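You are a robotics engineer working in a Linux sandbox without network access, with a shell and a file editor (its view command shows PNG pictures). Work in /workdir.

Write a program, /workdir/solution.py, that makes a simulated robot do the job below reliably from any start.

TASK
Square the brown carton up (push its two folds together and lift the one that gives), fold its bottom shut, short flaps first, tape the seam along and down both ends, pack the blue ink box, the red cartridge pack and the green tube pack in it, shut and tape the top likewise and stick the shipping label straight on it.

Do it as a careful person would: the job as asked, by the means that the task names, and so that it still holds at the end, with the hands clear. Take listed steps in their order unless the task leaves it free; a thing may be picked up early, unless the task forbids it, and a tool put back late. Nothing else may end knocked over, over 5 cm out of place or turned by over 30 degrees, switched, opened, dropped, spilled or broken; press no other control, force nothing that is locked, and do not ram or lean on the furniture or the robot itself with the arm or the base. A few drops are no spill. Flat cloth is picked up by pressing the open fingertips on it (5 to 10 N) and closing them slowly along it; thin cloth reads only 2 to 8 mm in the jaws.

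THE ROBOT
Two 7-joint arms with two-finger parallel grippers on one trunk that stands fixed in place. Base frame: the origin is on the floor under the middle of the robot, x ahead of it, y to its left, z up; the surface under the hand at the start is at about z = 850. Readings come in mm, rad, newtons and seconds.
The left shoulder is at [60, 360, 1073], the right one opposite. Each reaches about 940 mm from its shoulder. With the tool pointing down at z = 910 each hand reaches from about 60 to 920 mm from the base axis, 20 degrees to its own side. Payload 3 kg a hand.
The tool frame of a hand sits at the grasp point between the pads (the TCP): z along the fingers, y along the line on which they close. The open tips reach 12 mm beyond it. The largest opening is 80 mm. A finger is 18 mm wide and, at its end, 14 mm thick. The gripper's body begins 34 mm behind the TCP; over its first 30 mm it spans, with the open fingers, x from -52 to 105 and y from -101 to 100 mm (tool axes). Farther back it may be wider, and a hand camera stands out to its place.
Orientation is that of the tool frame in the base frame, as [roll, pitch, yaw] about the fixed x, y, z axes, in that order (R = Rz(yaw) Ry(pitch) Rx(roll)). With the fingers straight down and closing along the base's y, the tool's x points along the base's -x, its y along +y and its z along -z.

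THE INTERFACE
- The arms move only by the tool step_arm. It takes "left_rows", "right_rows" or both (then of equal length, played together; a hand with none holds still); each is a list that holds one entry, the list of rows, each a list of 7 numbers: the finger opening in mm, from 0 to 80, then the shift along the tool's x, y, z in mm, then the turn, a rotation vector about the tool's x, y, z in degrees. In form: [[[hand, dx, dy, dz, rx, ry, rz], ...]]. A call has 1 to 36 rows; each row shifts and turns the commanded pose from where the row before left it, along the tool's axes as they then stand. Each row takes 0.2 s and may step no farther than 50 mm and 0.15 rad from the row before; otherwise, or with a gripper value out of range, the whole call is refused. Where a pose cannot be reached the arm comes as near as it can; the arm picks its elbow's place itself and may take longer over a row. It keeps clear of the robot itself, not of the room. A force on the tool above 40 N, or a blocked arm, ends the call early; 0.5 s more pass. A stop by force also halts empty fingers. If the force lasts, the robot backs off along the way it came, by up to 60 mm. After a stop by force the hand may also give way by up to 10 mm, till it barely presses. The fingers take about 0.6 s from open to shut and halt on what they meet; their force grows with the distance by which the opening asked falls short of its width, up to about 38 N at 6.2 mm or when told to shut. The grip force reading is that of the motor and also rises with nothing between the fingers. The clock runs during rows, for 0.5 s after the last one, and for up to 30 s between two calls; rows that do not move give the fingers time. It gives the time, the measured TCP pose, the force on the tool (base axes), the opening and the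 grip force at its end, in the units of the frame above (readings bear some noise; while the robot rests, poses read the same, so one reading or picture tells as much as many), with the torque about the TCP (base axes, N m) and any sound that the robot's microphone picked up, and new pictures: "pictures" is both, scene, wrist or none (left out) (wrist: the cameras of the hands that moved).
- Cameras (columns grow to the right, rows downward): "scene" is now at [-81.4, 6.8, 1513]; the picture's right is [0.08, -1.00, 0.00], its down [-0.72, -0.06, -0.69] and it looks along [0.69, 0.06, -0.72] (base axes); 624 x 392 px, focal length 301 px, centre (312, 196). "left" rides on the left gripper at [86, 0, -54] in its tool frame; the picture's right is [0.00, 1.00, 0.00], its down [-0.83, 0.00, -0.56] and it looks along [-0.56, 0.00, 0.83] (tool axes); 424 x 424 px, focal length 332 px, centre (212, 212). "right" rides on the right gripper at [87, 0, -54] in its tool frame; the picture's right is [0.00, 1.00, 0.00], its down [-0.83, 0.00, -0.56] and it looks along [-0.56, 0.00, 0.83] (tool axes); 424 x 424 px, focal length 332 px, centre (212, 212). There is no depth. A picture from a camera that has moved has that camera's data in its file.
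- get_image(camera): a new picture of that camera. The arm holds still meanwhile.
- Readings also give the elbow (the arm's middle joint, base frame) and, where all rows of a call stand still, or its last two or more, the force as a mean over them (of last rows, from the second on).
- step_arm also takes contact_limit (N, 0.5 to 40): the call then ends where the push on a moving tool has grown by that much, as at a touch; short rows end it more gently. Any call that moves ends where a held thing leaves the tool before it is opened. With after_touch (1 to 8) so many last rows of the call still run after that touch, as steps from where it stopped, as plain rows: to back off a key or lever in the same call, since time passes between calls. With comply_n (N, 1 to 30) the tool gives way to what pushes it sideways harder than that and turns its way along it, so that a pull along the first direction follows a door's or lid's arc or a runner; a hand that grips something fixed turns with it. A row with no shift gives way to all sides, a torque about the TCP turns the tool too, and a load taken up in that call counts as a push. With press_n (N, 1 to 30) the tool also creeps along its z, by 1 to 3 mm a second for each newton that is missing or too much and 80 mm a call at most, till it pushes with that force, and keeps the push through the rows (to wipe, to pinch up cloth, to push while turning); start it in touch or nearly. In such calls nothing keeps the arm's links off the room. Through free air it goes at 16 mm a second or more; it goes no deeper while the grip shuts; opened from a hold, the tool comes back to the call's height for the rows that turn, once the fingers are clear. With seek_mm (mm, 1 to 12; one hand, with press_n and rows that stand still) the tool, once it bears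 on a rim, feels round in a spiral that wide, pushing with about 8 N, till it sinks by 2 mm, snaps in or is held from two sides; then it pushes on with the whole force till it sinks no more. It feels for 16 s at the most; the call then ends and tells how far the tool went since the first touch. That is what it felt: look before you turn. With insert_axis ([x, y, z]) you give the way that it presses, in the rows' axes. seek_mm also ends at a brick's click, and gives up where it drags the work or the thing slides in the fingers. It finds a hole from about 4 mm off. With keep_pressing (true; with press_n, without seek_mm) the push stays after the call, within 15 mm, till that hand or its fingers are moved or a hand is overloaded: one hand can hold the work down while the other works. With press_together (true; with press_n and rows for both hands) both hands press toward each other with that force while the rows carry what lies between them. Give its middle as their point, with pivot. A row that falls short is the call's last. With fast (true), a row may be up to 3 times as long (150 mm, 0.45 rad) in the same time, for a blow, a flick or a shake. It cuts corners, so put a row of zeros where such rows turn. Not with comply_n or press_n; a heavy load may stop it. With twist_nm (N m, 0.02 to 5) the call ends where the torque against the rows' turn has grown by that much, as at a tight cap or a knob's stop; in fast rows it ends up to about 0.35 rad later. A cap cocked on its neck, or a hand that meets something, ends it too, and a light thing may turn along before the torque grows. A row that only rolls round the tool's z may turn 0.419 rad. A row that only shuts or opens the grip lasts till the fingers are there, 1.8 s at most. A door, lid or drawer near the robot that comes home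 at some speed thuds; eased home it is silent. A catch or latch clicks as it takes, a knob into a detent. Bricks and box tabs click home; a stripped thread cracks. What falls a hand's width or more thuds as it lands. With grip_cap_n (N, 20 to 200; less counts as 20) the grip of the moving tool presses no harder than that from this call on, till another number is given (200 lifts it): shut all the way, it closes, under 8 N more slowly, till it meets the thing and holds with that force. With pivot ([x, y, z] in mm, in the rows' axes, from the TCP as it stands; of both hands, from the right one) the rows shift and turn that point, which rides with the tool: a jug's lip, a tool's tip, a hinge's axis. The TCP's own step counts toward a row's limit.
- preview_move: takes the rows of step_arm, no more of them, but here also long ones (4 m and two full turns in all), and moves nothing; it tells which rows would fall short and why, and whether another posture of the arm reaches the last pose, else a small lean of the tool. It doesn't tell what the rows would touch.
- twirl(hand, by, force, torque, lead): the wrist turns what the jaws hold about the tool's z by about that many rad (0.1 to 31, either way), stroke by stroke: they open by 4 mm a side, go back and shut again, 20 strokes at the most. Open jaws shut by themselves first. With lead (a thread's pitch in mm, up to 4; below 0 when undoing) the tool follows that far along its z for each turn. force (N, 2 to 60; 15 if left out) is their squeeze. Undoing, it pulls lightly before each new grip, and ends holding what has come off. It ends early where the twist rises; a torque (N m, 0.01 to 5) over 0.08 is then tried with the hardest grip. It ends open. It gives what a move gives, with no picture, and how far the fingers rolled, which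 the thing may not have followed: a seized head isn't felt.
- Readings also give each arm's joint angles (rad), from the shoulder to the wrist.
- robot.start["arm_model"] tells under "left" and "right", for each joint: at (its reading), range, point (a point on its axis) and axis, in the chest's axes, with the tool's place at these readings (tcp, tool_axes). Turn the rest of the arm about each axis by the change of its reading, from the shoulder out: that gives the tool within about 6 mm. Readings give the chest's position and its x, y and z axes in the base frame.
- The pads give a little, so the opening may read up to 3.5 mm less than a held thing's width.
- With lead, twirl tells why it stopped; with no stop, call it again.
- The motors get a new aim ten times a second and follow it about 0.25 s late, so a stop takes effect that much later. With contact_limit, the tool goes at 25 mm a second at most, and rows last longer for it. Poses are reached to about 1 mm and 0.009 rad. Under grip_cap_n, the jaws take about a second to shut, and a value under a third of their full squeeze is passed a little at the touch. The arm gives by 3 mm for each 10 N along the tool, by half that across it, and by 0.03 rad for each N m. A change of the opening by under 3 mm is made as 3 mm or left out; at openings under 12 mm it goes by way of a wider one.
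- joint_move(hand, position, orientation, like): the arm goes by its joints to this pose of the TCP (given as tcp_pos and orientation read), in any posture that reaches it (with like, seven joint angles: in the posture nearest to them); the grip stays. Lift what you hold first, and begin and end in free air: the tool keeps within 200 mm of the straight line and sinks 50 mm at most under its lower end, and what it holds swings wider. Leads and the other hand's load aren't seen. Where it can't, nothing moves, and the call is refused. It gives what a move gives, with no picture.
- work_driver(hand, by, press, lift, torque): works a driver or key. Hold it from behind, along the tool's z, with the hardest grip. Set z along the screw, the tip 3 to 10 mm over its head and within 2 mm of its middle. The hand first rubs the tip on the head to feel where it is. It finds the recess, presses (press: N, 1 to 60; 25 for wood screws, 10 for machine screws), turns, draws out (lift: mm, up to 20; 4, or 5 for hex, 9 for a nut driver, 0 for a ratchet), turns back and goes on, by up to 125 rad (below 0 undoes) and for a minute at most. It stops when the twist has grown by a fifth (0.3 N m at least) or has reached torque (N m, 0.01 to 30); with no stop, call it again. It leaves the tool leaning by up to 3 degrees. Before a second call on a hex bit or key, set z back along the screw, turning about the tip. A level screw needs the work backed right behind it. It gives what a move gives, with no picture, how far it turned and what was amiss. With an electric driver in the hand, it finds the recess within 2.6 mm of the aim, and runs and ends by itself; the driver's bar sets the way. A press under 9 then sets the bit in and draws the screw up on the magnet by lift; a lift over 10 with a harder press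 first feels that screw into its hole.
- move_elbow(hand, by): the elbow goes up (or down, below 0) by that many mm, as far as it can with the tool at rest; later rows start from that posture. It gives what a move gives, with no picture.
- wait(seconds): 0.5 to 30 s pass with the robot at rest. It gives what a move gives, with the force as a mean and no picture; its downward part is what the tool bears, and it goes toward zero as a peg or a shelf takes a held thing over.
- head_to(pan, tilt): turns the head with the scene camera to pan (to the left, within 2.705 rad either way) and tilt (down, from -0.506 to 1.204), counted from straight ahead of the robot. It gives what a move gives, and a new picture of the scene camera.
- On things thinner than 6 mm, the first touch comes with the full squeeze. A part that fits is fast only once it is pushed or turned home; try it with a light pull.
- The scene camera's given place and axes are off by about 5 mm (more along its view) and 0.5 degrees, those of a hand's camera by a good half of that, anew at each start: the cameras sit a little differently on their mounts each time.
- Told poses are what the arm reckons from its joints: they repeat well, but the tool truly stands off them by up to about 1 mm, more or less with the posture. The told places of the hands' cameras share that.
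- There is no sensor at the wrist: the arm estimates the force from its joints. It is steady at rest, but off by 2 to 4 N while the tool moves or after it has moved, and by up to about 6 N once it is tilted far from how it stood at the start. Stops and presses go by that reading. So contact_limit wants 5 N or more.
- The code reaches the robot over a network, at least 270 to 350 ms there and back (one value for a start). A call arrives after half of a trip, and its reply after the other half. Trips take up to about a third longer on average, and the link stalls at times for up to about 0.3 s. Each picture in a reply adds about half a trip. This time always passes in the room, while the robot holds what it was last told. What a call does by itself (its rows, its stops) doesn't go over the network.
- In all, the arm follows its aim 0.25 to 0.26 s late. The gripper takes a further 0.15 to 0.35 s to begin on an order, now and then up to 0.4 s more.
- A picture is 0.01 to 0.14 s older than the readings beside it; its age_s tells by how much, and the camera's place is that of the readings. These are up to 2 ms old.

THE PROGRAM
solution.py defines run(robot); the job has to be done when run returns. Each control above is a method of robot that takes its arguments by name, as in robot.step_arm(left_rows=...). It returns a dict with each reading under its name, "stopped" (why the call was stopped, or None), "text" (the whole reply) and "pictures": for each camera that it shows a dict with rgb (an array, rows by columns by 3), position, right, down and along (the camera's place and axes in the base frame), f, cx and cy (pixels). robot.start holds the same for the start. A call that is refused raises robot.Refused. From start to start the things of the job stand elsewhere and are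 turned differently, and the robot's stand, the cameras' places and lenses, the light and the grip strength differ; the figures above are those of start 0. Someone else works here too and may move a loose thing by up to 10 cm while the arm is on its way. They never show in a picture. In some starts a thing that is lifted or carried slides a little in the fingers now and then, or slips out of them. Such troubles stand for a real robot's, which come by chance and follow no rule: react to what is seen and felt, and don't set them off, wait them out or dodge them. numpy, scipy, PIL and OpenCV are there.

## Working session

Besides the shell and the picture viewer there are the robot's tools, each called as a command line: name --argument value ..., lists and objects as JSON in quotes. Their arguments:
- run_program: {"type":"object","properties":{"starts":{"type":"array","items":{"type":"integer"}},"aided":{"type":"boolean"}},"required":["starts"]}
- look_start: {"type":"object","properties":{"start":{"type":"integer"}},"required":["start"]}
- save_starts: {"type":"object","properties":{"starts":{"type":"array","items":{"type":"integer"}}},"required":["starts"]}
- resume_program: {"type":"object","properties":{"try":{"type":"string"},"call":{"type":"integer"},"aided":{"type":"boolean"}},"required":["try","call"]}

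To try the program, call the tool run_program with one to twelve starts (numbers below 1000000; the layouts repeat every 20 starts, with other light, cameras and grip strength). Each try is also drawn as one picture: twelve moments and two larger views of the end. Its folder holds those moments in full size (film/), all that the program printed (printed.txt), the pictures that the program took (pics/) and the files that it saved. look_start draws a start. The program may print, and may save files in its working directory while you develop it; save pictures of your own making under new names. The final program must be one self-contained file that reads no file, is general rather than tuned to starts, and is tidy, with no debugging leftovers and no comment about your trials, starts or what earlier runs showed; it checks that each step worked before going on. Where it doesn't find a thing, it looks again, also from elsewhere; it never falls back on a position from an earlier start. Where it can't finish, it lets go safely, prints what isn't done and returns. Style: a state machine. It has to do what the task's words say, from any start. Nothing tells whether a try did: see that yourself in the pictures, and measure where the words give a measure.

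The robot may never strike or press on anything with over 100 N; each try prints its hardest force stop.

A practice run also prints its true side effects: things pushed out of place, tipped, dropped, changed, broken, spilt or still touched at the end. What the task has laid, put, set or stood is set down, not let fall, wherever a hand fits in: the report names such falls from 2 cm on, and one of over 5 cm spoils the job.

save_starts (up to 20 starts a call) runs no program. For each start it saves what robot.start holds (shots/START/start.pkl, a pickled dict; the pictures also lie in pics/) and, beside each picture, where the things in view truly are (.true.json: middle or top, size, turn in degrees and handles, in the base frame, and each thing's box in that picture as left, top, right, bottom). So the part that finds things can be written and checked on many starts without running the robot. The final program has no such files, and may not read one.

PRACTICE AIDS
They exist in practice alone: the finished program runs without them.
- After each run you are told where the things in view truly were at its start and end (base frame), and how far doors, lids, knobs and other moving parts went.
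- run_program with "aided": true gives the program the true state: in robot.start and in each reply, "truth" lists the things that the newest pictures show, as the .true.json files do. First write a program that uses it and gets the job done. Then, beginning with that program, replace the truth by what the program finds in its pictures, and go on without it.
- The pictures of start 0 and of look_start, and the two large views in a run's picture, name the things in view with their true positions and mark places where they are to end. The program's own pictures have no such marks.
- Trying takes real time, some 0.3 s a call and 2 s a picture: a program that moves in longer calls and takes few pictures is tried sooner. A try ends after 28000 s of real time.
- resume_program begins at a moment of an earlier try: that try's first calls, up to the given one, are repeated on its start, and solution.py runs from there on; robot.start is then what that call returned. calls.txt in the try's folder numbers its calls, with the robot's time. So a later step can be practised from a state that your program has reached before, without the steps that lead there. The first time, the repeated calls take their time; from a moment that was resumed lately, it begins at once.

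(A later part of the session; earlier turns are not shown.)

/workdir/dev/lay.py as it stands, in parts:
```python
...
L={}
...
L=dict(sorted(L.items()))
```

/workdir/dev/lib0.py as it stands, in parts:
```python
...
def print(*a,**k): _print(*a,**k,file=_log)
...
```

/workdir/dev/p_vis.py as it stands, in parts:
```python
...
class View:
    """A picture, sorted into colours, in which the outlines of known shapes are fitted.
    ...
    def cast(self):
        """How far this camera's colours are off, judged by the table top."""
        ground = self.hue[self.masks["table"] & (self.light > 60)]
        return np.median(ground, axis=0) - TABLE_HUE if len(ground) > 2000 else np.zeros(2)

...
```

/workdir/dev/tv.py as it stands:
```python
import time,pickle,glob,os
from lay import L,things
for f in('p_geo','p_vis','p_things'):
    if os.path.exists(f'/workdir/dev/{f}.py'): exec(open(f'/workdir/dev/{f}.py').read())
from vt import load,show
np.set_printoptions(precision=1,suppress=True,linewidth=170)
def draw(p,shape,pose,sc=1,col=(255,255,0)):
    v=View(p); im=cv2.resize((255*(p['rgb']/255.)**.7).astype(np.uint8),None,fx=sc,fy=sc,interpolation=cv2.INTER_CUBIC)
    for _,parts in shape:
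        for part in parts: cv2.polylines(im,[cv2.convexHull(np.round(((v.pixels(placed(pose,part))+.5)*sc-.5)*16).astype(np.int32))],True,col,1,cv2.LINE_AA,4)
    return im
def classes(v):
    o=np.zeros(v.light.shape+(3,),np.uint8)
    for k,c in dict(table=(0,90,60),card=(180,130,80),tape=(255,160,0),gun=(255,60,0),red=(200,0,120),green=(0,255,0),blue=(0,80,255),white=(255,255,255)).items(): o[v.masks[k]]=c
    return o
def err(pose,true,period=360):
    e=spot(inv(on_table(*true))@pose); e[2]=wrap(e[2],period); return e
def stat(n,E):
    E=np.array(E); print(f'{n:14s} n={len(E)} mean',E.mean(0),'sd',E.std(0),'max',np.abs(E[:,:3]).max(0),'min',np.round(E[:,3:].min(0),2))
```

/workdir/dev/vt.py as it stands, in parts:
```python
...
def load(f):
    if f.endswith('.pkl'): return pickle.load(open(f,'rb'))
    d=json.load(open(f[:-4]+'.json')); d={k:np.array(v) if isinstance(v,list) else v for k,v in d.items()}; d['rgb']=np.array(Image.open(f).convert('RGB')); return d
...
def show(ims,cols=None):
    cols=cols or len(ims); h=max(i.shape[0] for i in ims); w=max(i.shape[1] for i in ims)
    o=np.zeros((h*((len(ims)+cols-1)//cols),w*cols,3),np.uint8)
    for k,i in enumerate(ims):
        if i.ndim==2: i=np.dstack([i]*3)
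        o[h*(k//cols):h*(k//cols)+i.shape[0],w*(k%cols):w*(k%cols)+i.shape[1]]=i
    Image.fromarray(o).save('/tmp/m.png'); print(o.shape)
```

```bash
cd /workdir && cat dev/lib0.py dev/s1.py dev/e15.py
```

```text
import numpy as np, json, pickle
from scipy.spatial.transform import Rotation as Rot, Slerp
from PIL import Image
np.set_printoptions(precision=1, suppress=True, linewidth=160)
def unit(v):
    v=np.asarray(v,float); return v/np.linalg.norm(v)
def frame(z, y=None, x=None):
    z=unit(z)
    if y is not None:
        y=np.asarray(y,float); y=unit(y-z*(y@z)); x=np.cross(y,z)
    else:
        x=np.asarray(x,float); x=unit(x-z*(x@z)); y=np.cross(z,x)
    return np.column_stack([x,y,z])
def rot(axis,deg): return Rot.from_rotvec(unit(axis)*np.radians(deg)).as_matrix()
DOWN=frame([0,0,-1],y=[0,1,0])
CAM_P=np.array([86.5,0,-54.]); CAM_R=np.column_stack([[0,1,0],[-.826,0,-.5635],[-.5635,0,.826]])
def cam_pose(eye,target,right):
    a=unit(np.array(target,float)-eye); r=np.array(right,float); r=unit(r-a*(r@a)); d=np.cross(a,r)
    R=np.column_stack([r,d,a])@CAM_R.T
    R=Rot.from_matrix(R).as_matrix()
    return np.array(eye,float)-R@CAM_P,R
class Bot:
    def __init__(s,robot):
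        s.r=robot; s.last=robot.start; s.grip={h:s.last[h+'_finger_gap'] for h in('left','right')}
        for h in s.grip:
            if s.last[h+'_gripper_force']>10: s.grip[h]=0
        s.truth={}; s.upd(robot.start); s.n=0; s.cmd={h:s.pose(h) for h in s.grip}
    def upd(s,o):
        if 'left_tcp_pos' in o: s.last=o
        t=o.get('truth')
        if t:
            if isinstance(t,dict): t=t.get('things',[])
            for x in t: s.truth[x['name']]=x
        return o
    def pose(s,h):
        return np.array(s.last[h+'_tcp_pos'],float),Rot.from_euler('xyz',s.last[h+'_orientation']).as_matrix()
    def force(s,h): return np.array(s.last[h+'_force'])
    def rows(s,paths,step=40,turn=8):
        cur={h:s.cmd[h]+(s.grip[h],) for h in paths}; rows={h:[] for h in paths}
        n=max(len(p) for p in paths.values())
        for i in range(n):
            tg={}
            for h,p in paths.items():
                w=p[min(i,len(p)-1)]
                tg[h]=(cur[h][0] if w[0] is None else np.array(w[0],float),cur[h][1] if len(w)<2 or w[1] is None else w[1],cur[h][2] if len(w)<3 or w[2] is None else w[2])
            k=1
            for h in paths:
                k=max(k,int(np.ceil(np.linalg.norm(tg[h][0]-cur[h][0])/step-1e-6)),int(np.ceil(np.degrees(Rot.from_matrix(cur[h][1].T@tg[h][1]).magnitude())/turn-1e-6)))
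            for h in paths:
                p,R,_=cur[h]; rv=Rot.from_matrix(R.T@tg[h][1]).as_rotvec()/k; d=(tg[h][0]-p)/k
                for j in range(k):
                    rows[h].append([float(np.clip(tg[h][2],0,80))]+list(map(float,R.T@d))+list(map(float,np.degrees(rv))))
                    R=R@Rot.from_rotvec(rv).as_matrix()
                cur[h]=tg[h]
        return rows
    def go(s,step=40,turn=8,pictures=None,quiet=False,ok=False,left=None,right=None,**kw):
        paths={h:p for h,p in(('left',left),('right',right)) if p is not None}
        rows=s.rows(paths,step,turn); n=len(next(iter(rows.values())))
        for i in range(0,n,36):
            a={h+'_rows':[r[i:i+36]] for h,r in rows.items()}
            if pictures and i+36>=n: a['pictures']=pictures
            o=s.upd(s.r.step_arm(**a,**kw))
            for h,r in rows.items():
                s.grip[h]=r[i:i+36][-1][0]; p,R=s.cmd[h]
                for w in r[i:i+36]:
                    p=p+R@w[1:4]; R=R@Rot.from_rotvec(np.radians(w[4:])).as_matrix()
                s.cmd[h]=s.pose(h) if o['stopped'] or 'short by' in o['text'] else (p,R)
                e=np.linalg.norm(s.cmd[h][0]-s.pose(h)[0]); ea=np.degrees(Rot.from_matrix(s.cmd[h][1].T@s.pose(h)[1]).magnitude())
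                if e>9 or ea>4: print('   OFF',h,round(e,1),round(ea,1),o[h+'_joint angles'])
            if 'short by' in o['text']: o['stopped']='SHORT'
            if o['stopped']: break
        if not quiet or o['stopped']:
            print('t%.0f'%o['clock'],' | '.join(f"{h[0]} {s.pose(h)[0]} F{s.force(h)} g{o[h+'_finger_gap']}" for h in paths),o['stopped'] or '')
        if o['stopped']:
            print('   Q',o['left_joint angles'],o['right_joint angles'])
            if not ok: s.st('stop'); raise RuntimeError('stopped')
        return o
    def jm(s,h,p,R,like=None):
        kw={} if like is None else {'like':list(map(float,like))}
        o=s.upd(s.r.joint_move(hand=h,position=list(map(float,p)),orientation=list(map(float,Rot.from_matrix(R).as_euler('xyz'))),**kw))
        s.cmd[h]=s.pose(h)
        print('jm',h,s.pose(h)[0],o[h+'_joint angles'],o['stopped'] or '')
        return o
    def pic(s,c,name=None):
        o=s.upd(s.r.get_image(camera=c)); p=o['pictures'][c]
        if name:
            Image.fromarray(p['rgb']).save(name+'.png'); pickle.dump(dict(p,truth=o.get('truth')),open(name+'.pkl','wb'))
        return p
_log=open('log.txt','a',buffering=1); _print=print
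def print(*a,**k): _print(*a,**k,file=_log)
def state(o):
    s=''
    for t in o.get('truth') or []:
        n=t['name']
        if n=='brown carton': s=f"C{[int(x) for x in t['centre']]} yaw{t.get('yaw')} tilt{t.get('tilt')} "+s
        elif 'now' in t: s+=''.join(w[0] for w in n.split()[2:])+f"={t['now']:.0f} "
    return s
def _st(s,name=None,cam='scene'):
    s.pic(cam,name); print('   ',name,state(s.lasto))
Bot.st=_st
_u=Bot.upd
def _upd(s,o):
    s.lasto=o
    for l in o['text'].split('\n'):
        if not l.startswith(('clock','left_','right_','chest','head pan','left joints allow','right joints allow','stop','taken')): print('   TEXT',l)
    return _u(s,o)
Bot.upd=_upd
def tipped(side,tilt):
    t=np.radians(tilt)
    return frame([0,-side*np.sin(t),-np.cos(t)],x=[0,side,0])
def at(pt,R,loc): return np.array(pt,float)-R@np.array(loc,float)
def lerp(a,b,k):
    a=np.array(a,float); b=np.array(b,float); return [a+(b-a)*(j+1)/k for j in range(k)]
def folds(c,a,psi,tip,yaw,gl,gr,sq,e=0,dz=0):
    Rc=rot([0,0,1],yaw)@rot([0,1,0],tip)@rot([1,0,0],psi)@np.column_stack([[0,1,0],[0,0,1],[1,0,0]])
    s=np.array([-np.cos(np.radians(a)),np.sin(np.radians(a)),0]); d=np.array([110,0,0])-75*s; d=d-sq*unit(d)
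    out=[]
    for side,g in((1,gl),(-1,gr)):
        ang=np.radians(a/2-side*g); z=side*np.array([-np.cos(ang),np.sin(ang),0])
        R=Rc@frame(z,y=[0,0,side])
        out.append((at(np.array(c)+Rc@(side*d+[0,-dz,e]),R,[-9,0,12]),R))
    return out
def cframe(b):
    T=b.truth; l=np.array(T['brown carton left wall']['centre']); r=np.array(T['brown carton right wall']['centre'])
    c=(l+r)/2; ex=l-r; ex[2]=0; ex=unit(ex)
    if ex[0]<0: ex=-ex
    return c,np.column_stack([ex,np.cross([0,0,1],ex),[0,0,1]])

def lean(d,tilt):
    """fingers toward horizontal direction d, tilt from vertical, camera behind/below"""
    d=unit(d); t=np.radians(tilt); return frame(d*np.sin(t)+[0,0,-np.cos(t)],x=-d*np.cos(t)+[0,0,-np.sin(t)])
def square(b):
    RL=tipped(1,4); RR=tipped(-1,6); loc=[-9,0,12]; x=523
    b.go(left=[([x,160,1000],RL,16),(at([x,145,868],RL,loc),)],right=[([x,-255,1000],RR,16),(at([x,-245,868],RR,loc),)],quiet=True)
    b.go(left=[(at([x,140,853],RL,loc),),(at([x,128,853],RL,loc),)],right=[(at([x,-240,858.3],RR,loc),),(at([x,-228,858.3],RR,loc),)],step=3)
    def cen(a,psi):
        return 853.5+110*np.sin(np.radians(psi))+75*np.sin(np.radians(a-psi))
    prev=np.array([550,-50,cen(2,0),2,0,0,0,87,83,7])
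    for k,n in [([550,-50,cen(10,0),10,0,0,0,91,79,7],5),([550,-50,cen(20,0),20,0,0,0,96,74,5],5),([550,-50,cen(35,12)+5,35,12,0,0,75,65,3],8),([540,-40,1015,55,27.5,0,0,20,20,2],20),
          ([530,-30,1025,70,35,45,0,20,20,2],12),([520,-20,1000,90,45,90,0,20,20,2],12),([520,-20,980,115,57.5,90,0,30,10,2],10),([520,-20,979,130,65,90,0,40,0,2],6),([520,-20,979,100,50,90,0,30,10,2],10),([520,-20,983,80,45,90,0,30,10,2],8)]:
        w=[folds(x[:3],*x[3:],dz=.5,e=-27) for x in lerp(prev,k,n)]; prev=k
        b.go(left=[x[0] for x in w],right=[x[1] for x in w],quiet=True)
    b.go(left=[(b.cmd['left'][0]+[0,20,170],)],right=[(b.cmd['right'][0]+[0,-20,170],)]); b.st('a0')
def turn(b,goal):
    c,F=cframe(b); yaw=np.degrees(np.arctan2(F[1,0],F[0,0]))
    def hands(x,y,yaw,half,z):
        F=rot([0,0,1],yaw); o=[]
        for s in(1,-1):
            R=lean(-s*F[:,1],60); o.append((at(np.array([x,y,z])+s*half*F[:,1],R,[-9,0,12]),R,80))
        return o
    def do(w,**k): w=[hands(*x) for x in w]; b.go(left=[x[0] for x in w],right=[x[1] for x in w],**k)
    do([(c[0],c[1],yaw,110,1160),(c[0],c[1],yaw,110,1005),(c[0],c[1],yaw,90,1005)]); do([(c[0],c[1],yaw,76,1005)],step=3)
    do(lerp((c[0],c[1],yaw,76,1008),(*goal,76,1008),10)+[(*goal,76,1005)]); do([(*goal,90,1005)],step=4); do([(*goal,130,1160)]); b.st('a1')
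def shut(b,zh):
    c,F=cframe(b); c[2]=zh; print(c,F[:,0]*100)
    W=lambda *p: c+F@np.array(p,float); ex,ey=F[:,0],F[:,1]
    RH=lean(-ey,0)
    def arc(h,z0,r,a): a=np.radians(a); return h-r*np.sin(a)+1.6*np.cos(a), z0+r*np.cos(a)+1.6*np.sin(a)
    def H(x,z): return (at(W(x,35,z),RH,[0,40*np.sign(RH[:,1]@ex),12]),RH,80)
    def N(x,z,t): R=lean(ex,t); return (at(W(-x,-35,z),R,[9,0,12]),R,0)
    b.go(left=[H(130,110)],right=[(W(-170,-130,130),lean(ex+ey,60),0),N(150,100,70)])
    b.go(left=[H(130,46)],right=[N(140,36,70)],step=15)
    L=[];Rr=[]
    for a in range(-10,91,8):
        L.append(H(*arc(111.6,-4,48,min(a,85)))); x,z=arc(111.6,-4,40-max(a,0)/90*14,a*1.1); Rr.append(N(x+max(0,6-a*.3),z,70))
    b.go(left=L[:7],right=Rr[:7],step=6); b.st('a2')
    b.go(left=L[7:],right=Rr[7:],step=6); b.st('a3')
    b.go(left=[H(55,6),H(40,6),H(40,-5)],step=6); b.st('a4')
    def S(y,z,t=65,x=45): R=lean(ey,t); return (at(W(x,-y,z),R,[9,0,12]),R,0)
    b.go(right=[N(120,15,70),N(160,30,70),(W(-160,-160,50),lean(ex+ey,65)),S(120,50,x=50)])
    b.go(right=[S(arc(76.6,0,48-a/5,a)[0]+max(0,8-a*.3),arc(76.6,0,48-a/5,a)[1],x=50) for a in range(-10,87,8)],step=6); b.st('a5')
    def T(y,z,t=20): R=lean(ex,t); return (at(W(-85,y,z),R,[9,25,12]),R,50)
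    b.go(left=[H(40,110)],step=15); b.st('a6')
    b.go(left=[T(100,110),T(100,50)])
    b.go(left=[T(*arc(76.6,0,51.6,a)) for a in range(-14,91,8)]+[T(25,-2)],step=6); b.st('a7')
    b.go(right=[S(70,30,x=50),S(150,100,x=50)]); b.st('a8'); b.st('a9','left')
def shut(b,B,out=0):
    def H(x,z,t=0): return B([x,40,z],rot([0,1,0],-t)@lean([0,-1,0],0),[0,40,12],80)
    def N(x,z,y=-40): return B([-x,y,z],rot([0,1,0],-30)@lean([0,1,0],0),[0,-54,12],80)
    q=lambda: print('   Q',b.last['left_joint angles'],b.last['right_joint angles'])
    b.go(left=[H(128,120,12)],right=[N(138,100)],quiet=True); q()
    b.go(left=[H(128,58,12)],right=[N(138,54)],step=15,quiet=True); q()
    A=range(0,103,6)
    b.go(left=[H(*arc(111.6,-4,62+a/25,a*.88),12*(1-a/102)) for a in A],right=[N(*arc(111.6,-4,58,min(a*1.1,93),5-a/30)) for a in A],step=7); b.st('a4'); q()
    def S(y,z): return B([45,-y,z],lean([0,1,0],50),[9,0,12],80)
    a0=-out-14; y0,z0=arc(76.6,0,76,a0)
    b.go(right=[N(65,15),N(135,45),N(135,70,-170),S(y0+25,75),S(y0+5,arc(76.6,0,50,a0)[1]+5)],quiet=True); q()
    b.go(right=[S(*arc(76.6,0,50,a)) for a in list(range(a0,90,7))+[90]]+[S(26.6,0)],step=7); b.st('a5'); q()
    def T(y,z,g=50): return B([-85,y,z],lean([1,0,0],20),[9,g/2,12],g)
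    b.go(left=[H(45,110)],step=20,quiet=True); b.go(left=[T(y0+8,110,80),T(y0+8,z0-15,80)],quiet=True); q()
    b.go(left=[T(arc(76.6,0,56,a)[0],max(z0-15,arc(76.6,0,56,a)[1]) if a<-20 else arc(76.6,0,56,a)[1],80) for a in range(a0,0,7)]+[T(*arc(76.6,0,56-a/20,a),max(50,80-a)) for a in range(0,91,6)]+[T(25,-1)],step=7); q()
    b.go(right=[S(26.6,15),S(70,40),S(150,100)],step=20,quiet=True); b.st('a9','left'); b.st('a8')
def run(robot):
    b=Bot(robot); b.st(); B=Box(*tframe(b),957.6)
    b.go(right=[([450,-300,1180],DOWN)])
    shut(b,B,35); B=Box(*tframe(b),957.6); tape(b,B); b.st('t')
```

```bash
cd /workdir && cat dev/s2.py dev/s3.py dev/s4.py dev/s5.py dev/e17.py dev/e18_label.py
```

```text
class Gun:
    def __init__(s,b):
        s.b=b; a=np.radians(10); u=np.array([np.cos(a),np.sin(a),0]); v=np.array([-u[1],u[0],0]); O=np.array([480,-384,879.]); G=np.column_stack([u,v,[0,0,1]])
        s.R=frame([0,0,-1],y=v); s.p=O+40*u+[0,0,6]
        s.roller=s.R.T@(O+235*u-33*v-s.p); s.RG=G.T@s.R
    def pick(s):
        b=s.b
        b.go(right=[(s.p+[0,0,250],s.R,60),(s.p+[0,0,30],)]); b.go(right=[(s.p,)],step=5)
        b.go(right=[(None,None,0)]); b.go(right=[(s.p+[0,0,40],)],step=10); b.go(right=[(s.p+[0,0,330],)])
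    def gp(s,p,n,F=np.eye(3)):
        Rt=F@rot([0,1,0],n)@np.column_stack([[0,0,-1],[1,0,0],[0,-1,0]])@s.RG
        return at(p,Rt,s.roller),Rt
    def setup(s,c,yaw,prev):
        s.c=np.array(c,float); s.F=rot([0,0,1],yaw); s.prev=prev; s.W=lambda *p: s.c+s.F@np.array(p,float)
    def mv(s,x,z,n,name=None,step=5,cam='left'):
        b=s.b; k=max(1,int(abs(n-s.prev[2])/4))
        b.go(right=[s.gp(s.W(w[0],0,w[1]),w[2],s.F) for w in lerp(s.prev,[x,z,n],k)],step=step,quiet=True); s.prev=[x,z,n]
        p,R=b.pose('right'); print('roller',(x,z,n),s.F.T@(p+R@s.roller-s.c),'F',b.force('right'),'L',b.force('left'))
        if name: b.st(name,cam)
def tframe(b):
    t=b.truth['brown carton']; y=(t['yaw']+90)%180-90
    return np.array(t['centre'],float)-76.6*rot([0,0,1],y)[:,1],y
def clamp(c,yaw,th,t,half):
    F=rot([0,0,1],yaw)@rot([0,1,0],th); o=[]
    for s in(1,-1):
        R=F@lean([0,-s,0],t); e=9*np.sign(90-t)
        o.append((at(np.array(c)+F@[0,s*half,e],R,[-e,0,12]),R,80))
    return o
def flip(b,c,yaw,goal):
    prev=[None]
    def do(k,n=1,**kw):
        w=[clamp(x[:3],*x[3:]) for x in (lerp(prev[0],k,n) if prev[0] else [k])]; prev[0]=k
        b.go(left=[x[0] for x in w],right=[x[1] for x in w],**kw); print('    q',b.last['left_joint angles'],b.last['right_joint angles'])
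    x,y=c[:2]; z=943
    do([x,y,1080,yaw,0,45,105]); do([x,y,z,yaw,0,45,88],step=25); do([x,y,z,yaw,0,45,74],step=3)
    do([x,y,1060,yaw,0,60,74],10)
    X,Y,YAW=goal
    do([X,Y,1060,YAW,60,90,74],12);do([X,Y,1060,YAW,120,90,74],10); b.st('f0'); do([X,Y,1060,YAW,180,112,74],12); b.st('f1')
    do([X,Y,950,YAW,180,112,74],6); do([X,Y,940,YAW,180,112,74],4); do([X,Y,940,YAW,180,112,90],4); do([X,Y,1090,YAW,180,112,120]); b.st('f2')
EZ=np.array([0,0,1.]); STILL=[(None,)]*2
class Box:
    def __init__(s,c,yaw,z):
        s.c=np.array([c[0],c[1],z],float); s.yaw=yaw; s.F=rot(EZ,yaw)
    def __call__(s,p,R,loc=(0,0,0),g=None):
        R=s.F@R; return (at(s.c+s.F@np.array(p,float),R,loc),R,g)
def arc(h,z0,r,a,side=1.6):
    a=np.radians(a); return h-r*np.sin(a)+side*np.cos(a), z0+r*np.cos(a)+side*np.sin(a)
def home(b,h,p=None):
    b.jm(h,p or [450,250 if h=='left' else -300,1180],DOWN,like=[0,0,0,2,0,1.3,0])
def spread(b,B):
    def P(s,y,z): return B([0,s*y,z],lean([0,-s,0],15),[9,0,12],80)
    def do(w,**k): b.go(left=[P(1,*x) for x in w],right=[P(-1,*x) for x in w],**k)
    do([(90,130),(62,100)]); do([(62,60)],step=10); do([arc(76.6,0,60,-a,-1.6) for a in range(0,73,6)],step=7); do([(115,50),(115,130)],step=20)
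def pack(b,B,name,rho,x,z):
    t=b.truth[name]; c=np.array(t['centre']); c[2]=850+t['size'][2]-2; w=t['size'][1]
    az=np.degrees(np.arctan2(c[1]-360,c[0]-60))+135; yaw=az+(t['yaw']-az+90)%180-90; u=rot(EZ,yaw)[:,0]
    R=lean(-u,-23); p=c+11*u
    b.go(left=[(p+[0,0,220],R,w+22),(p+[0,0,40],)],quiet=True); b.go(left=[(p,),(None,),(None,None,0),(None,)],step=10)
    R=rot([0,1,0],-rho)@lean([0,-1,0],-23)
    b.go(left=[(p+[0,0,230],),B([x,13,150],R)],quiet=True); b.go(left=[B([x,13,z+15-957.6],R)],step=12,quiet=True); b.go(left=[B([x,13,z-957.6],R)]+STILL,step=4); print(b.last['left_joint angles'])
    b.go(left=[(None,None,w+8)]+STILL,quiet=True); b.go(left=[B([x,13,150],R)],step=15,quiet=True); b.st('p'+name[0],'left')
    print({k[:4]:(t['centre'],t['yaw'],t['tilt']) for k,t in b.truth.items() if k==name})
def shut(b,B,out=0):
    def H(x,z,t=0): return B([x,40,z],rot([0,1,0],-t)@lean([0,-1,0],0),[0,40,12],80)
    def N(x,z): return B([-x,-40,z],rot([0,1,0],-30)@lean([0,1,0],0),[0,-50,12],80)
    b.go(left=[H(128,120,12)],right=[N(132,130)],quiet=True)
    b.go(left=[H(128,58,12)],right=[N(132,42)],step=15,quiet=True)
    A=range(0,103,6)
    b.go(left=[H(*arc(111.6,-4,62+a/25,a*.88),12*(1-a/102)) for a in A],right=[N(*arc(111.6,-4,46,min(a*1.05,92),6)) for a in A],step=7); b.st('a4')
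    def S(y,z): return B([45,-y,z],lean([0,1,0],55),[9,0,12],80)
    a0=-out-14
    b.go(right=[N(72,15),N(130,60),N(130,130),B([-60,-190,130],lean([0,1,0],30)),S(arc(76.6,0,80,a0)[0]+5,80),S(arc(76.6,0,80,a0)[0]+5,arc(76.6,0,50,a0)[1])],quiet=True)
    b.go(right=[S(*arc(76.6,0,50,a)) for a in list(range(a0,90,7))+[90]]+[S(26.6,-2)],step=7); b.st('a5')
    def T(y,z): return B([-85,y,z],lean([1,0,0],20),[9,25,12],50)
    y0,z0=arc(76.6,0,76,a0)
    b.go(left=[H(45,120)],step=20,quiet=True); b.go(left=[T(y0,120),T(y0,z0-22)],quiet=True)
    b.go(left=[T(arc(76.6,0,76,a)[0],arc(76.6,0,76,a)[1]-24) for a in range(a0,0,7)]+[T(*arc(76.6,0,51.6,a)) for a in range(0,91,6)]+[T(25,-2)],step=7)
    b.go(right=[S(26.6,15),S(70,40),S(150,100)],step=20,quiet=True); b.st('a9','left')

def tape(b,B):
    g=Gun(b); g.p[2]+=8; g.roller[2]+=8; g.pick()
    g.setup(B.c+[0,0,1.6],B.yaw,[145,60,5]); mv=g.mv
    b.go(right=[g.gp(g.W(100,-170,90),0,g.F)])
    mv(140,60,5,None,30); mv(138,-55,16,None,20); mv(117,-55,16); mv(117,0,12); mv(110,9,5); mv(10,10,5)
    def T(z,y=25,x=-85): return B([x,y,z],lean([1,0,0],20),[9,25,12],50)
    def K(y,z): return B([-10,y,z],lean([0,-1,0],55),[9,0,12],80)
    b.go(left=[T(20),T(50,40,-100),T(60,150,-100),K(100,50),K(58,15)],step=25,quiet=True); b.go(left=[K(58,-2)],step=3)
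    mv(-40,10,-20); mv(-105,10,-45);mv(-118,8,-48); mv(-122,0,-48);mv(-119,-10,-48); mv(-119,-55,-48); mv(-119,-55,-42); mv(-119,-55,-38); mv(-145,-55,-38); mv(-150,60,-15,step=25)
    b.go(left=[K(58,20),K(150,120)],right=[([420,-250,1250],),(g.p+[0,0,330],g.R),(g.p+[0,0,25],)],quiet=True)
    b.go(right=[(g.p,),(None,),(None,None,60)],step=5); b.go(right=[(g.p+[0,0,250],)],quiet=True)
def LR(be,psi=0,side=1):
    return rot([0,1,0],be)@rot(EZ,psi)@frame([1,0,0],x=[0,side,0])
def rep(b,n,cam='left'):
    b.pic('right',n); b.pic(cam,'s'+n); t=b.truth['shipping label']; print('   ',n,t['centre'],t['yaw'],t['tilt'],t['foot_top_z'],b.last['right_joint angles'])
def run(robot):
    b=Bot(robot); b.st(None,'left'); B=Box(*tframe(b),957.6); tape(b,B); home(b,'left'); home(b,'right'); b.st('t'); B=Box(*tframe(b),959.2)
    R=LR(40)
    b.jm('right',[490,-490,1030],R,like=[.4,.1,-.6,2.6,2.3,.5,-.7])
    b.go(right=[([500,-490,932],R,40)]); b.go(right=[([533,-490,930],),([533,-490,944.3],)]+STILL,step=5); rep(b,'l1','scene')
    b.go(right=[(None,None,0)]+STILL); rep(b,'l2','scene')
    b.go(right=[([538,-490,965],),([560,-490,1010],)],step=4); rep(b,'l3','scene')
    b.go(right=[([560,-490,1080],)],step=10); rep(b,'l4','scene')
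    def P(a,r=76): a=np.radians(a); return B([50-r*np.cos(a),-25,r*np.sin(a)],LR(45),[0,0,30])
    b.go(right=[P(60,130)],left=[cam_pose(B.c+B.F@[0,200,70],B.c+B.F@[0,-25,10],B.F@[1,0,0])]); rep(b,'l5')
def run(robot):
    b=Bot(robot); b.grip['right']=0; b.st(None,'left'); B=Box(*tframe(b),959.2)
    def P(a,r=75,dz=0): a=np.radians(a); return B([50-r*np.cos(a),-25,r*np.sin(a)+dz],LR(45),[0,0,30])
    b.go(right=[P(59,85)]); b.go(right=[P(59)]+STILL,step=3); rep(b,'l0')
    b.go(right=[P(a) for a in(52,45,38,30)]+STILL,step=4); rep(b,'l1')
    b.go(right=[P(a) for a in(22,15,8)]+STILL,step=4); rep(b,'l2')
    b.go(right=[P(2)]+STILL,step=3); rep(b,'l3')
    p,R=b.cmd['right']; n=R[:,1]*np.sign(R[2,1])
    b.go(right=[(p+8*n,R,16)]+STILL*2,step=3); rep(b,'l4')
    b.go(right=[(p+5*n-12*R[:,2],)]+STILL,step=3); rep(b,'l5')
    b.go(right=[(p+2*n-30*R[:,2],)]+STILL,step=3); rep(b,'l6')
    b.go(right=[(p+2*n-60*R[:,2],)]+STILL,step=6); rep(b,'l7')
```

```bash
cd /workdir && cat dev/kin.py dev/lay.py dev/e19.py; cat dev/feas.py | head -80; python3 -c "
import sys; sys.path.insert(0,'dev')
from lay import L
import numpy as np
for k in sorted(L): print(k, ' '.join(f'{n}={[int(round(v)) for v in L[k][n]]}'.replace(' ','') for n in ('flat','gun','label','leaf','blue','red','green')), L[k]['dir'][-12:])
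"
```

```text
import numpy as np, pickle
from scipy.spatial.transform import Rotation as Rot
M=pickle.load(open('/workdir/shots/3/start.pkl','rb'))['arm_model']; CH=np.array([0,0,1073.])
def rod(a,t):
    K=np.array([[0,-a[2],a[1]],[a[2],0,-a[0]],[-a[1],a[0],0]]); return np.eye(3)+np.sin(t)*K+(1-np.cos(t))*K@K
def fk(h,q):
    m=M[h]; R=np.eye(3); t=np.zeros(3); P=[];A=[]
    for i in range(7):
        a=np.array(m['axis'][i]); a=a/np.linalg.norm(a); p=np.array(m['point'][i])
        P.append(R@p+t+CH); A.append(R@a)
        Q=rod(a,q[i]-m['at'][i]); t=t+R@(p-Q@p); R=R@Q
    return R@m['tcp']+t+CH,R@np.array(m['tool_axes']).T,np.array(P),np.array(A)
def ik(h,p,R,q,it=40,ns=0.0):
    rg=np.array(M[h]['range']); q=np.array(q,float)
    for k in range(it):
        tp,tR,P,A=fk(h,q); e=np.r_[(p-tp)/300,Rot.from_matrix(R@tR.T).as_rotvec()]
        if np.linalg.norm(e)<1e-4: break
        J=np.r_[np.cross(A,tp-P).T/300,A.T]
        w=np.clip(np.minimum(q-rg[:,0],rg[:,1]-q)/.4,.05,1)
        d=w*(J.T@np.linalg.solve((J*w)@J.T+1e-3*np.eye(6),e)); d*=min(1,.3/np.abs(d).max())
        q=np.clip(q+d,rg[:,0],rg[:,1])
    return q,np.linalg.norm(e)
def best(h,p,R,n=25,seed=0):
    rg=np.array(M[h]['range']); r=np.random.default_rng(seed); out=[]
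    for i in range(n):
        q0=np.array([r.uniform(-1,1),r.uniform(-.8,.5),r.uniform(-1,1),2,r.uniform(-2.6,2.6),r.uniform(.3,1.8),r.uniform(-3.2,1.6)])
        q,e=ik(h,np.array(p,float),R,q0,60)
        if e<1e-3:
            P=fk(h,q)[2]; m=np.minimum(q-rg[:,0],rg[:,1]-q).min()
            if P[3][2]>1200: out.append((round(m,2),q,P[3]))
    return sorted(out,key=lambda x:-x[0])
"""True layouts: L[k] = dict(dir, flat=(x,y,yaw), gun=(hx,hy,yaw), label=(x,y,yaw of pinched end->far end), feeder, leaf, blue/red/green)"""
import json,glob,pickle,numpy as np
def things(T):
    o={}
    if 'brown carton back wall' in T and 'brown carton left wall' in T:
        b=T['brown carton back wall']; l=T['brown carton left wall']; d=np.array(l['centre'][:2])-b['pivot'][:2]; a=np.arctan2(-d[0],d[1]); ey=d/np.linalg.norm(d)
        o['flat']=np.r_[(np.array(l['centre'][:2])-110*ey+b['pivot'][:2]+185*ey+b['centre'][:2]+75*ey)/3,np.degrees(a)]
    for k,n,dy in(('label','shipping label',90),('feeder','label feeder',90),('leaf','carton leaflet',90),('blue','blue ink box',0),('red','red cartridge pack',0),('green','green tube pack',0)):
        if n in T: o[k]=np.r_[T[n]['centre'][:2],T[n]['yaw']+dy]
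    if 'red tape gun' in T: g=T['red tape gun']; o['gun']=np.r_[g['handles'][0][:2],g['yaw']]
    return o
L={}
for d in glob.glob('/workdir/runs/03[456]_start*'):
    k=int(d.split('start')[1])%20; T={}
    for f in glob.glob(f'/workdir/shots/{k}/pics/*.true.json'): T.update({t['name']:t for t in json.load(open(f))['things']})
    for f in glob.glob(d+'/*.pkl'): T.update({t['name']:t for t in pickle.load(open(f,'rb'))['truth']})
    L[k]=dict(things(T),dir=d)
L=dict(sorted(L.items()))
def run(robot):
    b=Bot(robot)
    park=lambda: b.go(left=[([420,430,1200],DOWN,80)]+STILL,right=[([420,-430,1200],DOWN,80)]+STILL,quiet=True)
    park(); b.upd(robot.head_to(pan=0,tilt=.8)); b.pic('scene','scene'); T=b.truth
    t=T['brown carton']; yaw=t['yaw']+90; B=Box(np.array(t['centre'])-75*rot(EZ,yaw)[:,1],yaw,850)
    b.go(left=[B([-27,200,110],tipped(1,4))]+STILL,right=[B([-27,-200,110],tipped(-1,6))]+STILL,ok=True); b.pic('left','flatl'); b.pic('right','flatr'); print(b.last['left_joint angles'],b.last['right_joint angles'])
    g=T['red tape gun']; G=Box(g['handles'][0],g['yaw'],879)
    f=T['label feeder']; L=Box(T['shipping label']['centre'],f['yaw']+90,925)
    az=np.degrees(np.arctan2(L.c[1]+360,L.c[0]-60)); V=Box(L.c,az,925)
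    rs=[G([30,0,110],DOWN),V([-40,0,130],DOWN) if L.c[0]<800 else V([-90,0,130],lean([1,0,0],25)),([420,-430,1200],DOWN)]
    for name,r,rn in zip(('blue ink box','red cartridge pack','green tube pack'),rs,('gun','label','parkr')):
        t=T[name]; c=np.array(t['centre']); c[2]=850+t['size'][2]-2
        az=np.degrees(np.arctan2(c[1]-360,c[0]-60))+135; yaw=az+(t['yaw']-az+90)%180-90; u=rot(EZ,yaw)[:,0]
        b.go(left=[(b.cmd['left'][0]+[0,0,80],),(c+11*u+[0,0,100],lean(-u,-23))]+STILL,right=[(b.cmd['right'][0]+[0,0,80],),r]+STILL,ok=True); print(b.last['left_joint angles'],b.last['right_joint angles'])
        b.pic('left',name.split()[0]); b.pic('right',rn)
    json.dump(T,open('truth.json','w')); park(); b.pic('left','parkl'); robot.head_to(pan=0,tilt=-.4)
import sys; sys.path.insert(0,'/workdir/dev')
from kin import *
def unit(v): v=np.asarray(v,float); return v/np.linalg.norm(v)
def rot(a,d): return rod(unit(a),np.radians(d))
def track(h,poses,q):
    rg=np.array(M[h]['range']); out=[]
    for p,R in poses:
        q,e=ik(h,p,R,q); out.append((q,e))
    return out
def gunpose(c,yaw,x,z,n,tilt=0,ug=40):
    F=rot([0,0,1],yaw); G=F@rot([0,1,0],n)@np.column_stack([[0,0,-1],[1,0,0],[0,-1,0]])
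    Rt=G@rot([0,1,0],tilt)@np.diag([-1,1,-1.])
    return np.array(c)+F@[x,0,z]+G@[ug-235,33,14],Rt
if __name__=='__main__':
    np.set_printoptions(precision=2,suppress=True,linewidth=160)
    keys=[(60,60,0),(150,60,20),(140,-55,20),(120,0,20),(10,10,10),(-40,10,-20),(-105,10,-50),(-120,-5,-65),(-120,-55,-65),(-120,-55,-35),(-150,-55,-35)]
    q0=[0.6,0,-.4,1.9,1.4,1.6,0.5]
    for tilt in(0,15):
      for yaw in(0,-15,-30):
        print('tilt',tilt,'yaw',yaw)
        for cy in(40,-20,-80,-140):
            s=''
            for cx in(460,500,540,580,620):
                Q=[];E=0
                for z in(1033,959):
                    o=track('right',[gunpose((cx,cy,z),yaw,*k,tilt) for k in keys],q0); Q+=[a for a,e in o]; E=max([E]+[e for a,e in o])
                Q=np.array(Q); s+=f" {cx}:{'X' if E>.003 else ' '}j4 {Q[:,3].min():.1f}-{Q[:,3].max():.2f} j6 {Q[:,5].min():5.2f}|"
            print(f'{cy:5d}',s)Traceback (most recent call last):
  File "<string>", line 5, in <module>
    for k in sorted(L): print(k, ' '.join(f'{n}={[int(round(v)) for v in L[k][n]]}'.replace(' ','') for n in ('flat','gun','label','leaf','blue','red','green')), L[k]['dir'][-12:])
                                 ~~~~~~~~^^^^^^^^^^^^^^^^^^^^^^^^^^^^^^^^^^^^^^^^^^^^^^^^^^^^^^^^^^^^^^^^^^^^^^^^^^^^^^^^^^^^^^^^^^^^^^^^^^^^^^^^^^^^^^^^^^^^^^^
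  File "<string>", line 5, in <genexpr>
    for k in sorted(L): print(k, ' '.join(f'{n}={[int(round(v)) for v in L[k][n]]}'.replace(' ','') for n in ('flat','gun','label','leaf','blue','red','green')), L[k]['dir'][-12:])
                                                                         ~~~~^^^
KeyError: 'leaf'
```

View /workdir/start0/pics/000_scene.png

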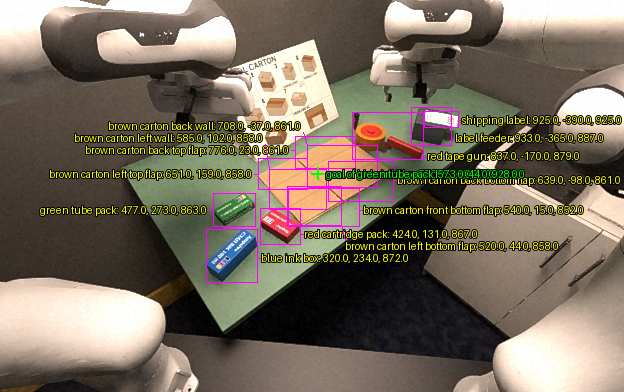

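```bash
cd /workdir && python3 -c "
import sys; sys.path.insert(0,'dev')
from lay import L
import numpy as np
for k in sorted(L): print(k, ' '.join(f'{n}={[int(round(v)) for v in L[k][n]]}'.replace(' ','') for n in ('flat','gun','label','leaf','blue','red','green') if n in L[k]), L[k]['dir'][-12:])
"
cd dev; python3 -c "
exec(open('tv.py').read())
ims=[]
for k in L:
    p=load(L[k]['dir']+'/scene.pkl'); im=p['rgb'][20:340,60:564].copy(); im=cv2.resize(im,None,fx=.78,fy=.78,interpolation=cv2.INTER_AREA); cv2.putText(im,str(k),(5,20),0,.7,(255,255,0),2); ims.append(im)
show(ims,4)
"
```

```text
0 flat=[658,19,41] gun=[797,-256,54] label=[925,-390,74] blue=[320,234,150] red=[424,131,59] green=[477,273,-42] s/034_start0
1 flat=[550,-50,0] gun=[480,-384,10] label=[575,-490,0] leaf=[919,-20,0] blue=[444,206,-87] red=[683,176,10] green=[662,341,179] s/034_start1
2 flat=[579,-66,9] gun=[571,-371,10] label=[603,-513,0] leaf=[860,35,20] blue=[498,349,-20] red=[495,196,104] green=[622,354,90] /035_start22
3 flat=[550,-50,0] gun=[480,-384,10] label=[575,-490,0] leaf=[919,-20,0] blue=[702,375,-84] red=[567,374,-171] green=[716,210,-144] /035_start23
4 flat=[621,-18,52] gun=[858,-229,68] label=[956,-352,32] blue=[341,117,-22] red=[451,256,-59] green=[631,236,105] /035_start24
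5 flat=[578,-39,13] gun=[463,-374,17] label=[588,-520,-26] leaf=[919,-92,1] blue=[512,299,72] red=[706,225,116] green=[599,319,-93] /035_start25
6 flat=[548,-87,9] gun=[483,-379,-3] label=[609,-518,-1] leaf=[865,15,4] blue=[422,240,-62] red=[542,350,86] green=[742,349,116] /035_start26
7 flat=[557,-67,-2] gun=[482,-367,0] label=[495,-496,-11] leaf=[853,-33,1] blue=[440,215,-16] red=[581,192,-138] green=[712,311,168] /035_start27
8 flat=[568,-107,21] gun=[587,-404,-7] label=[559,-632,15] blue=[592,147,19] red=[510,265,-87] green=[647,235,3] /035_start28
9 flat=[646,-94,36] gun=[572,-398,-10] label=[694,-569,-8] blue=[533,181,-8] red=[793,169,159] green=[787,295,-2] /035_start29
10 flat=[480,-73,10] gun=[364,-375,5] label=[568,-522,-25] leaf=[781,-20,-1] blue=[298,229,102] red=[496,329,7] green=[588,198,129] /035_start30
11 flat=[458,-61,11] gun=[511,-340,11] label=[542,-520,21] leaf=[908,14,6] blue=[464,211,147] red=[649,214,161] green=[749,355,177] /036_start31
12 flat=[500,-100,0] gun=[430,-434,10] label=[525,-540,0] blue=[440,300,-11] red=[509,170,177] green=[624,317,-31] /036_start32
13 flat=[650,-50,0] gun=[580,-384,10] label=[675,-490,0] leaf=[1019,-20,0] blue=[526,370,14] red=[803,310,101] green=[790,178,12] /036_start33
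14 flat=[454,-100,-6] gun=[433,-442,21] label=[433,-588,-4] leaf=[840,-8,-4] blue=[445,307,39] red=[620,259,12] green=[447,171,22] /036_start34
15 flat=[458,-128,40] gun=[455,-425,21] label=[494,-609,-19] leaf=[816,-165,-1] blue=[419,240,-113] red=[651,134,63] green=[621,267,6] /036_start35
16 flat=[371,-12,16] gun=[373,-346,4] label=[420,-525,-22] leaf=[779,-44,-5] blue=[495,309,-2] red=[590,172,165] green=[642,327,53] /036_start36
17 flat=[384,-64,-10] gun=[490,-415,4] label=[556,-546,-1] leaf=[818,-46,0] blue=[341,212,-86] red=[438,224,-15] green=[584,219,-6] /036_start37
18 flat=[445,-69,-17] gun=[498,-377,-13] label=[571,-568,-10] leaf=[845,-17,-5] blue=[388,279,-93] red=[558,190,5] green=[664,303,66] /036_start38
19 flat=[479,-58,4] gun=[516,-377,21] label=[602,-528,0] leaf=[874,93,-4] blue=[442,360,-8] red=[514,188,-4] green=[658,213,89] /036_start39
(1250, 1572, 3)
```

View /tmp/m.png

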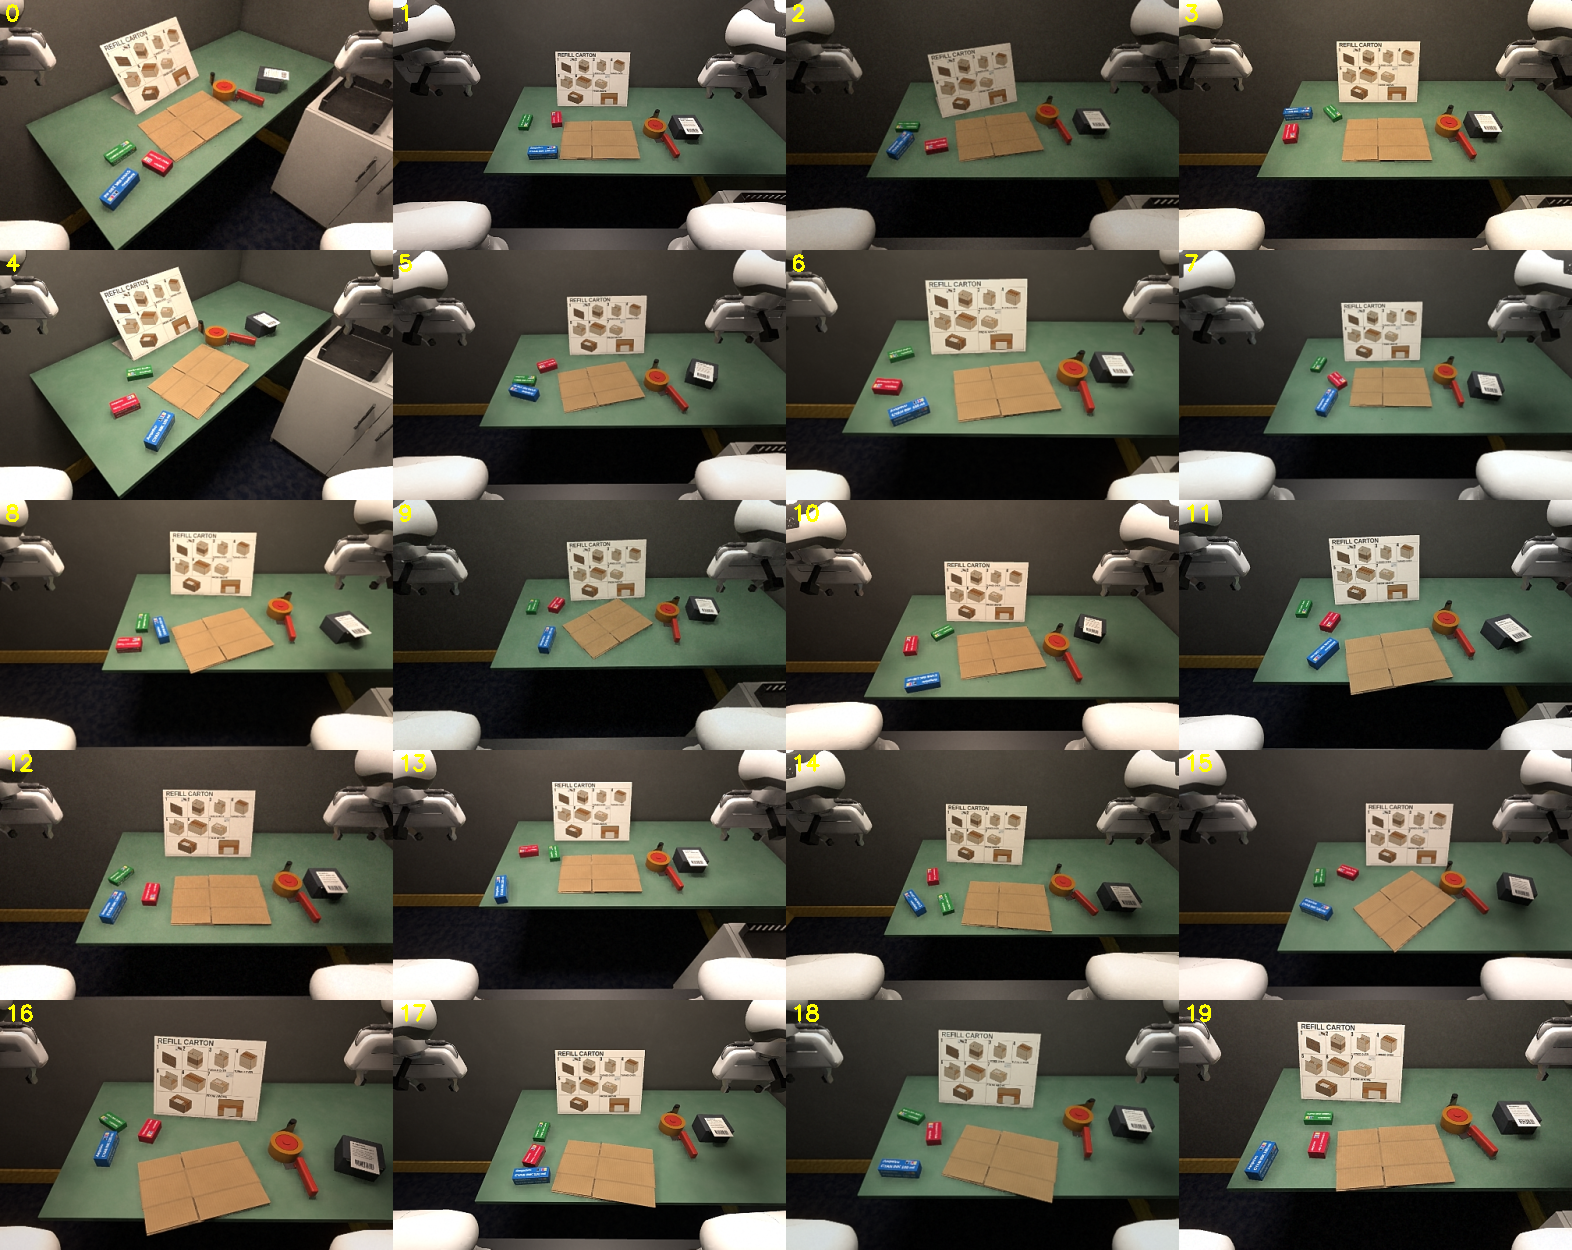

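```bash
cd /workdir/dev; python3 -c "
exec(open('tv.py').read())
ims=[]
for k,n in ((1,'flatl'),(2,'flatr'),(5,'gun'),(7,'label')):
    p=load(L[k]['dir']+f'/{n}.pkl'); v=View(p); v=View(p,v.cast()); print(p['f'],p['cx'],list(p))
    ims+= [p['rgb'],classes(v)]
show(ims,4)
"
```

```text
331.8 212.0 ['position', 'right', 'down', 'along', 'f', 'cx', 'cy', 'age_s', 'rgb', 'truth']
331.8 212.0 ['position', 'right', 'down', 'along', 'f', 'cx', 'cy', 'age_s', 'rgb', 'truth']
331.8 212.0 ['position', 'right', 'down', 'along', 'f', 'cx', 'cy', 'age_s', 'rgb', 'truth']
331.8 212.0 ['position', 'right', 'down', 'along', 'f', 'cx', 'cy', 'age_s', 'rgb', 'truth']
(848, 1696, 3)
```

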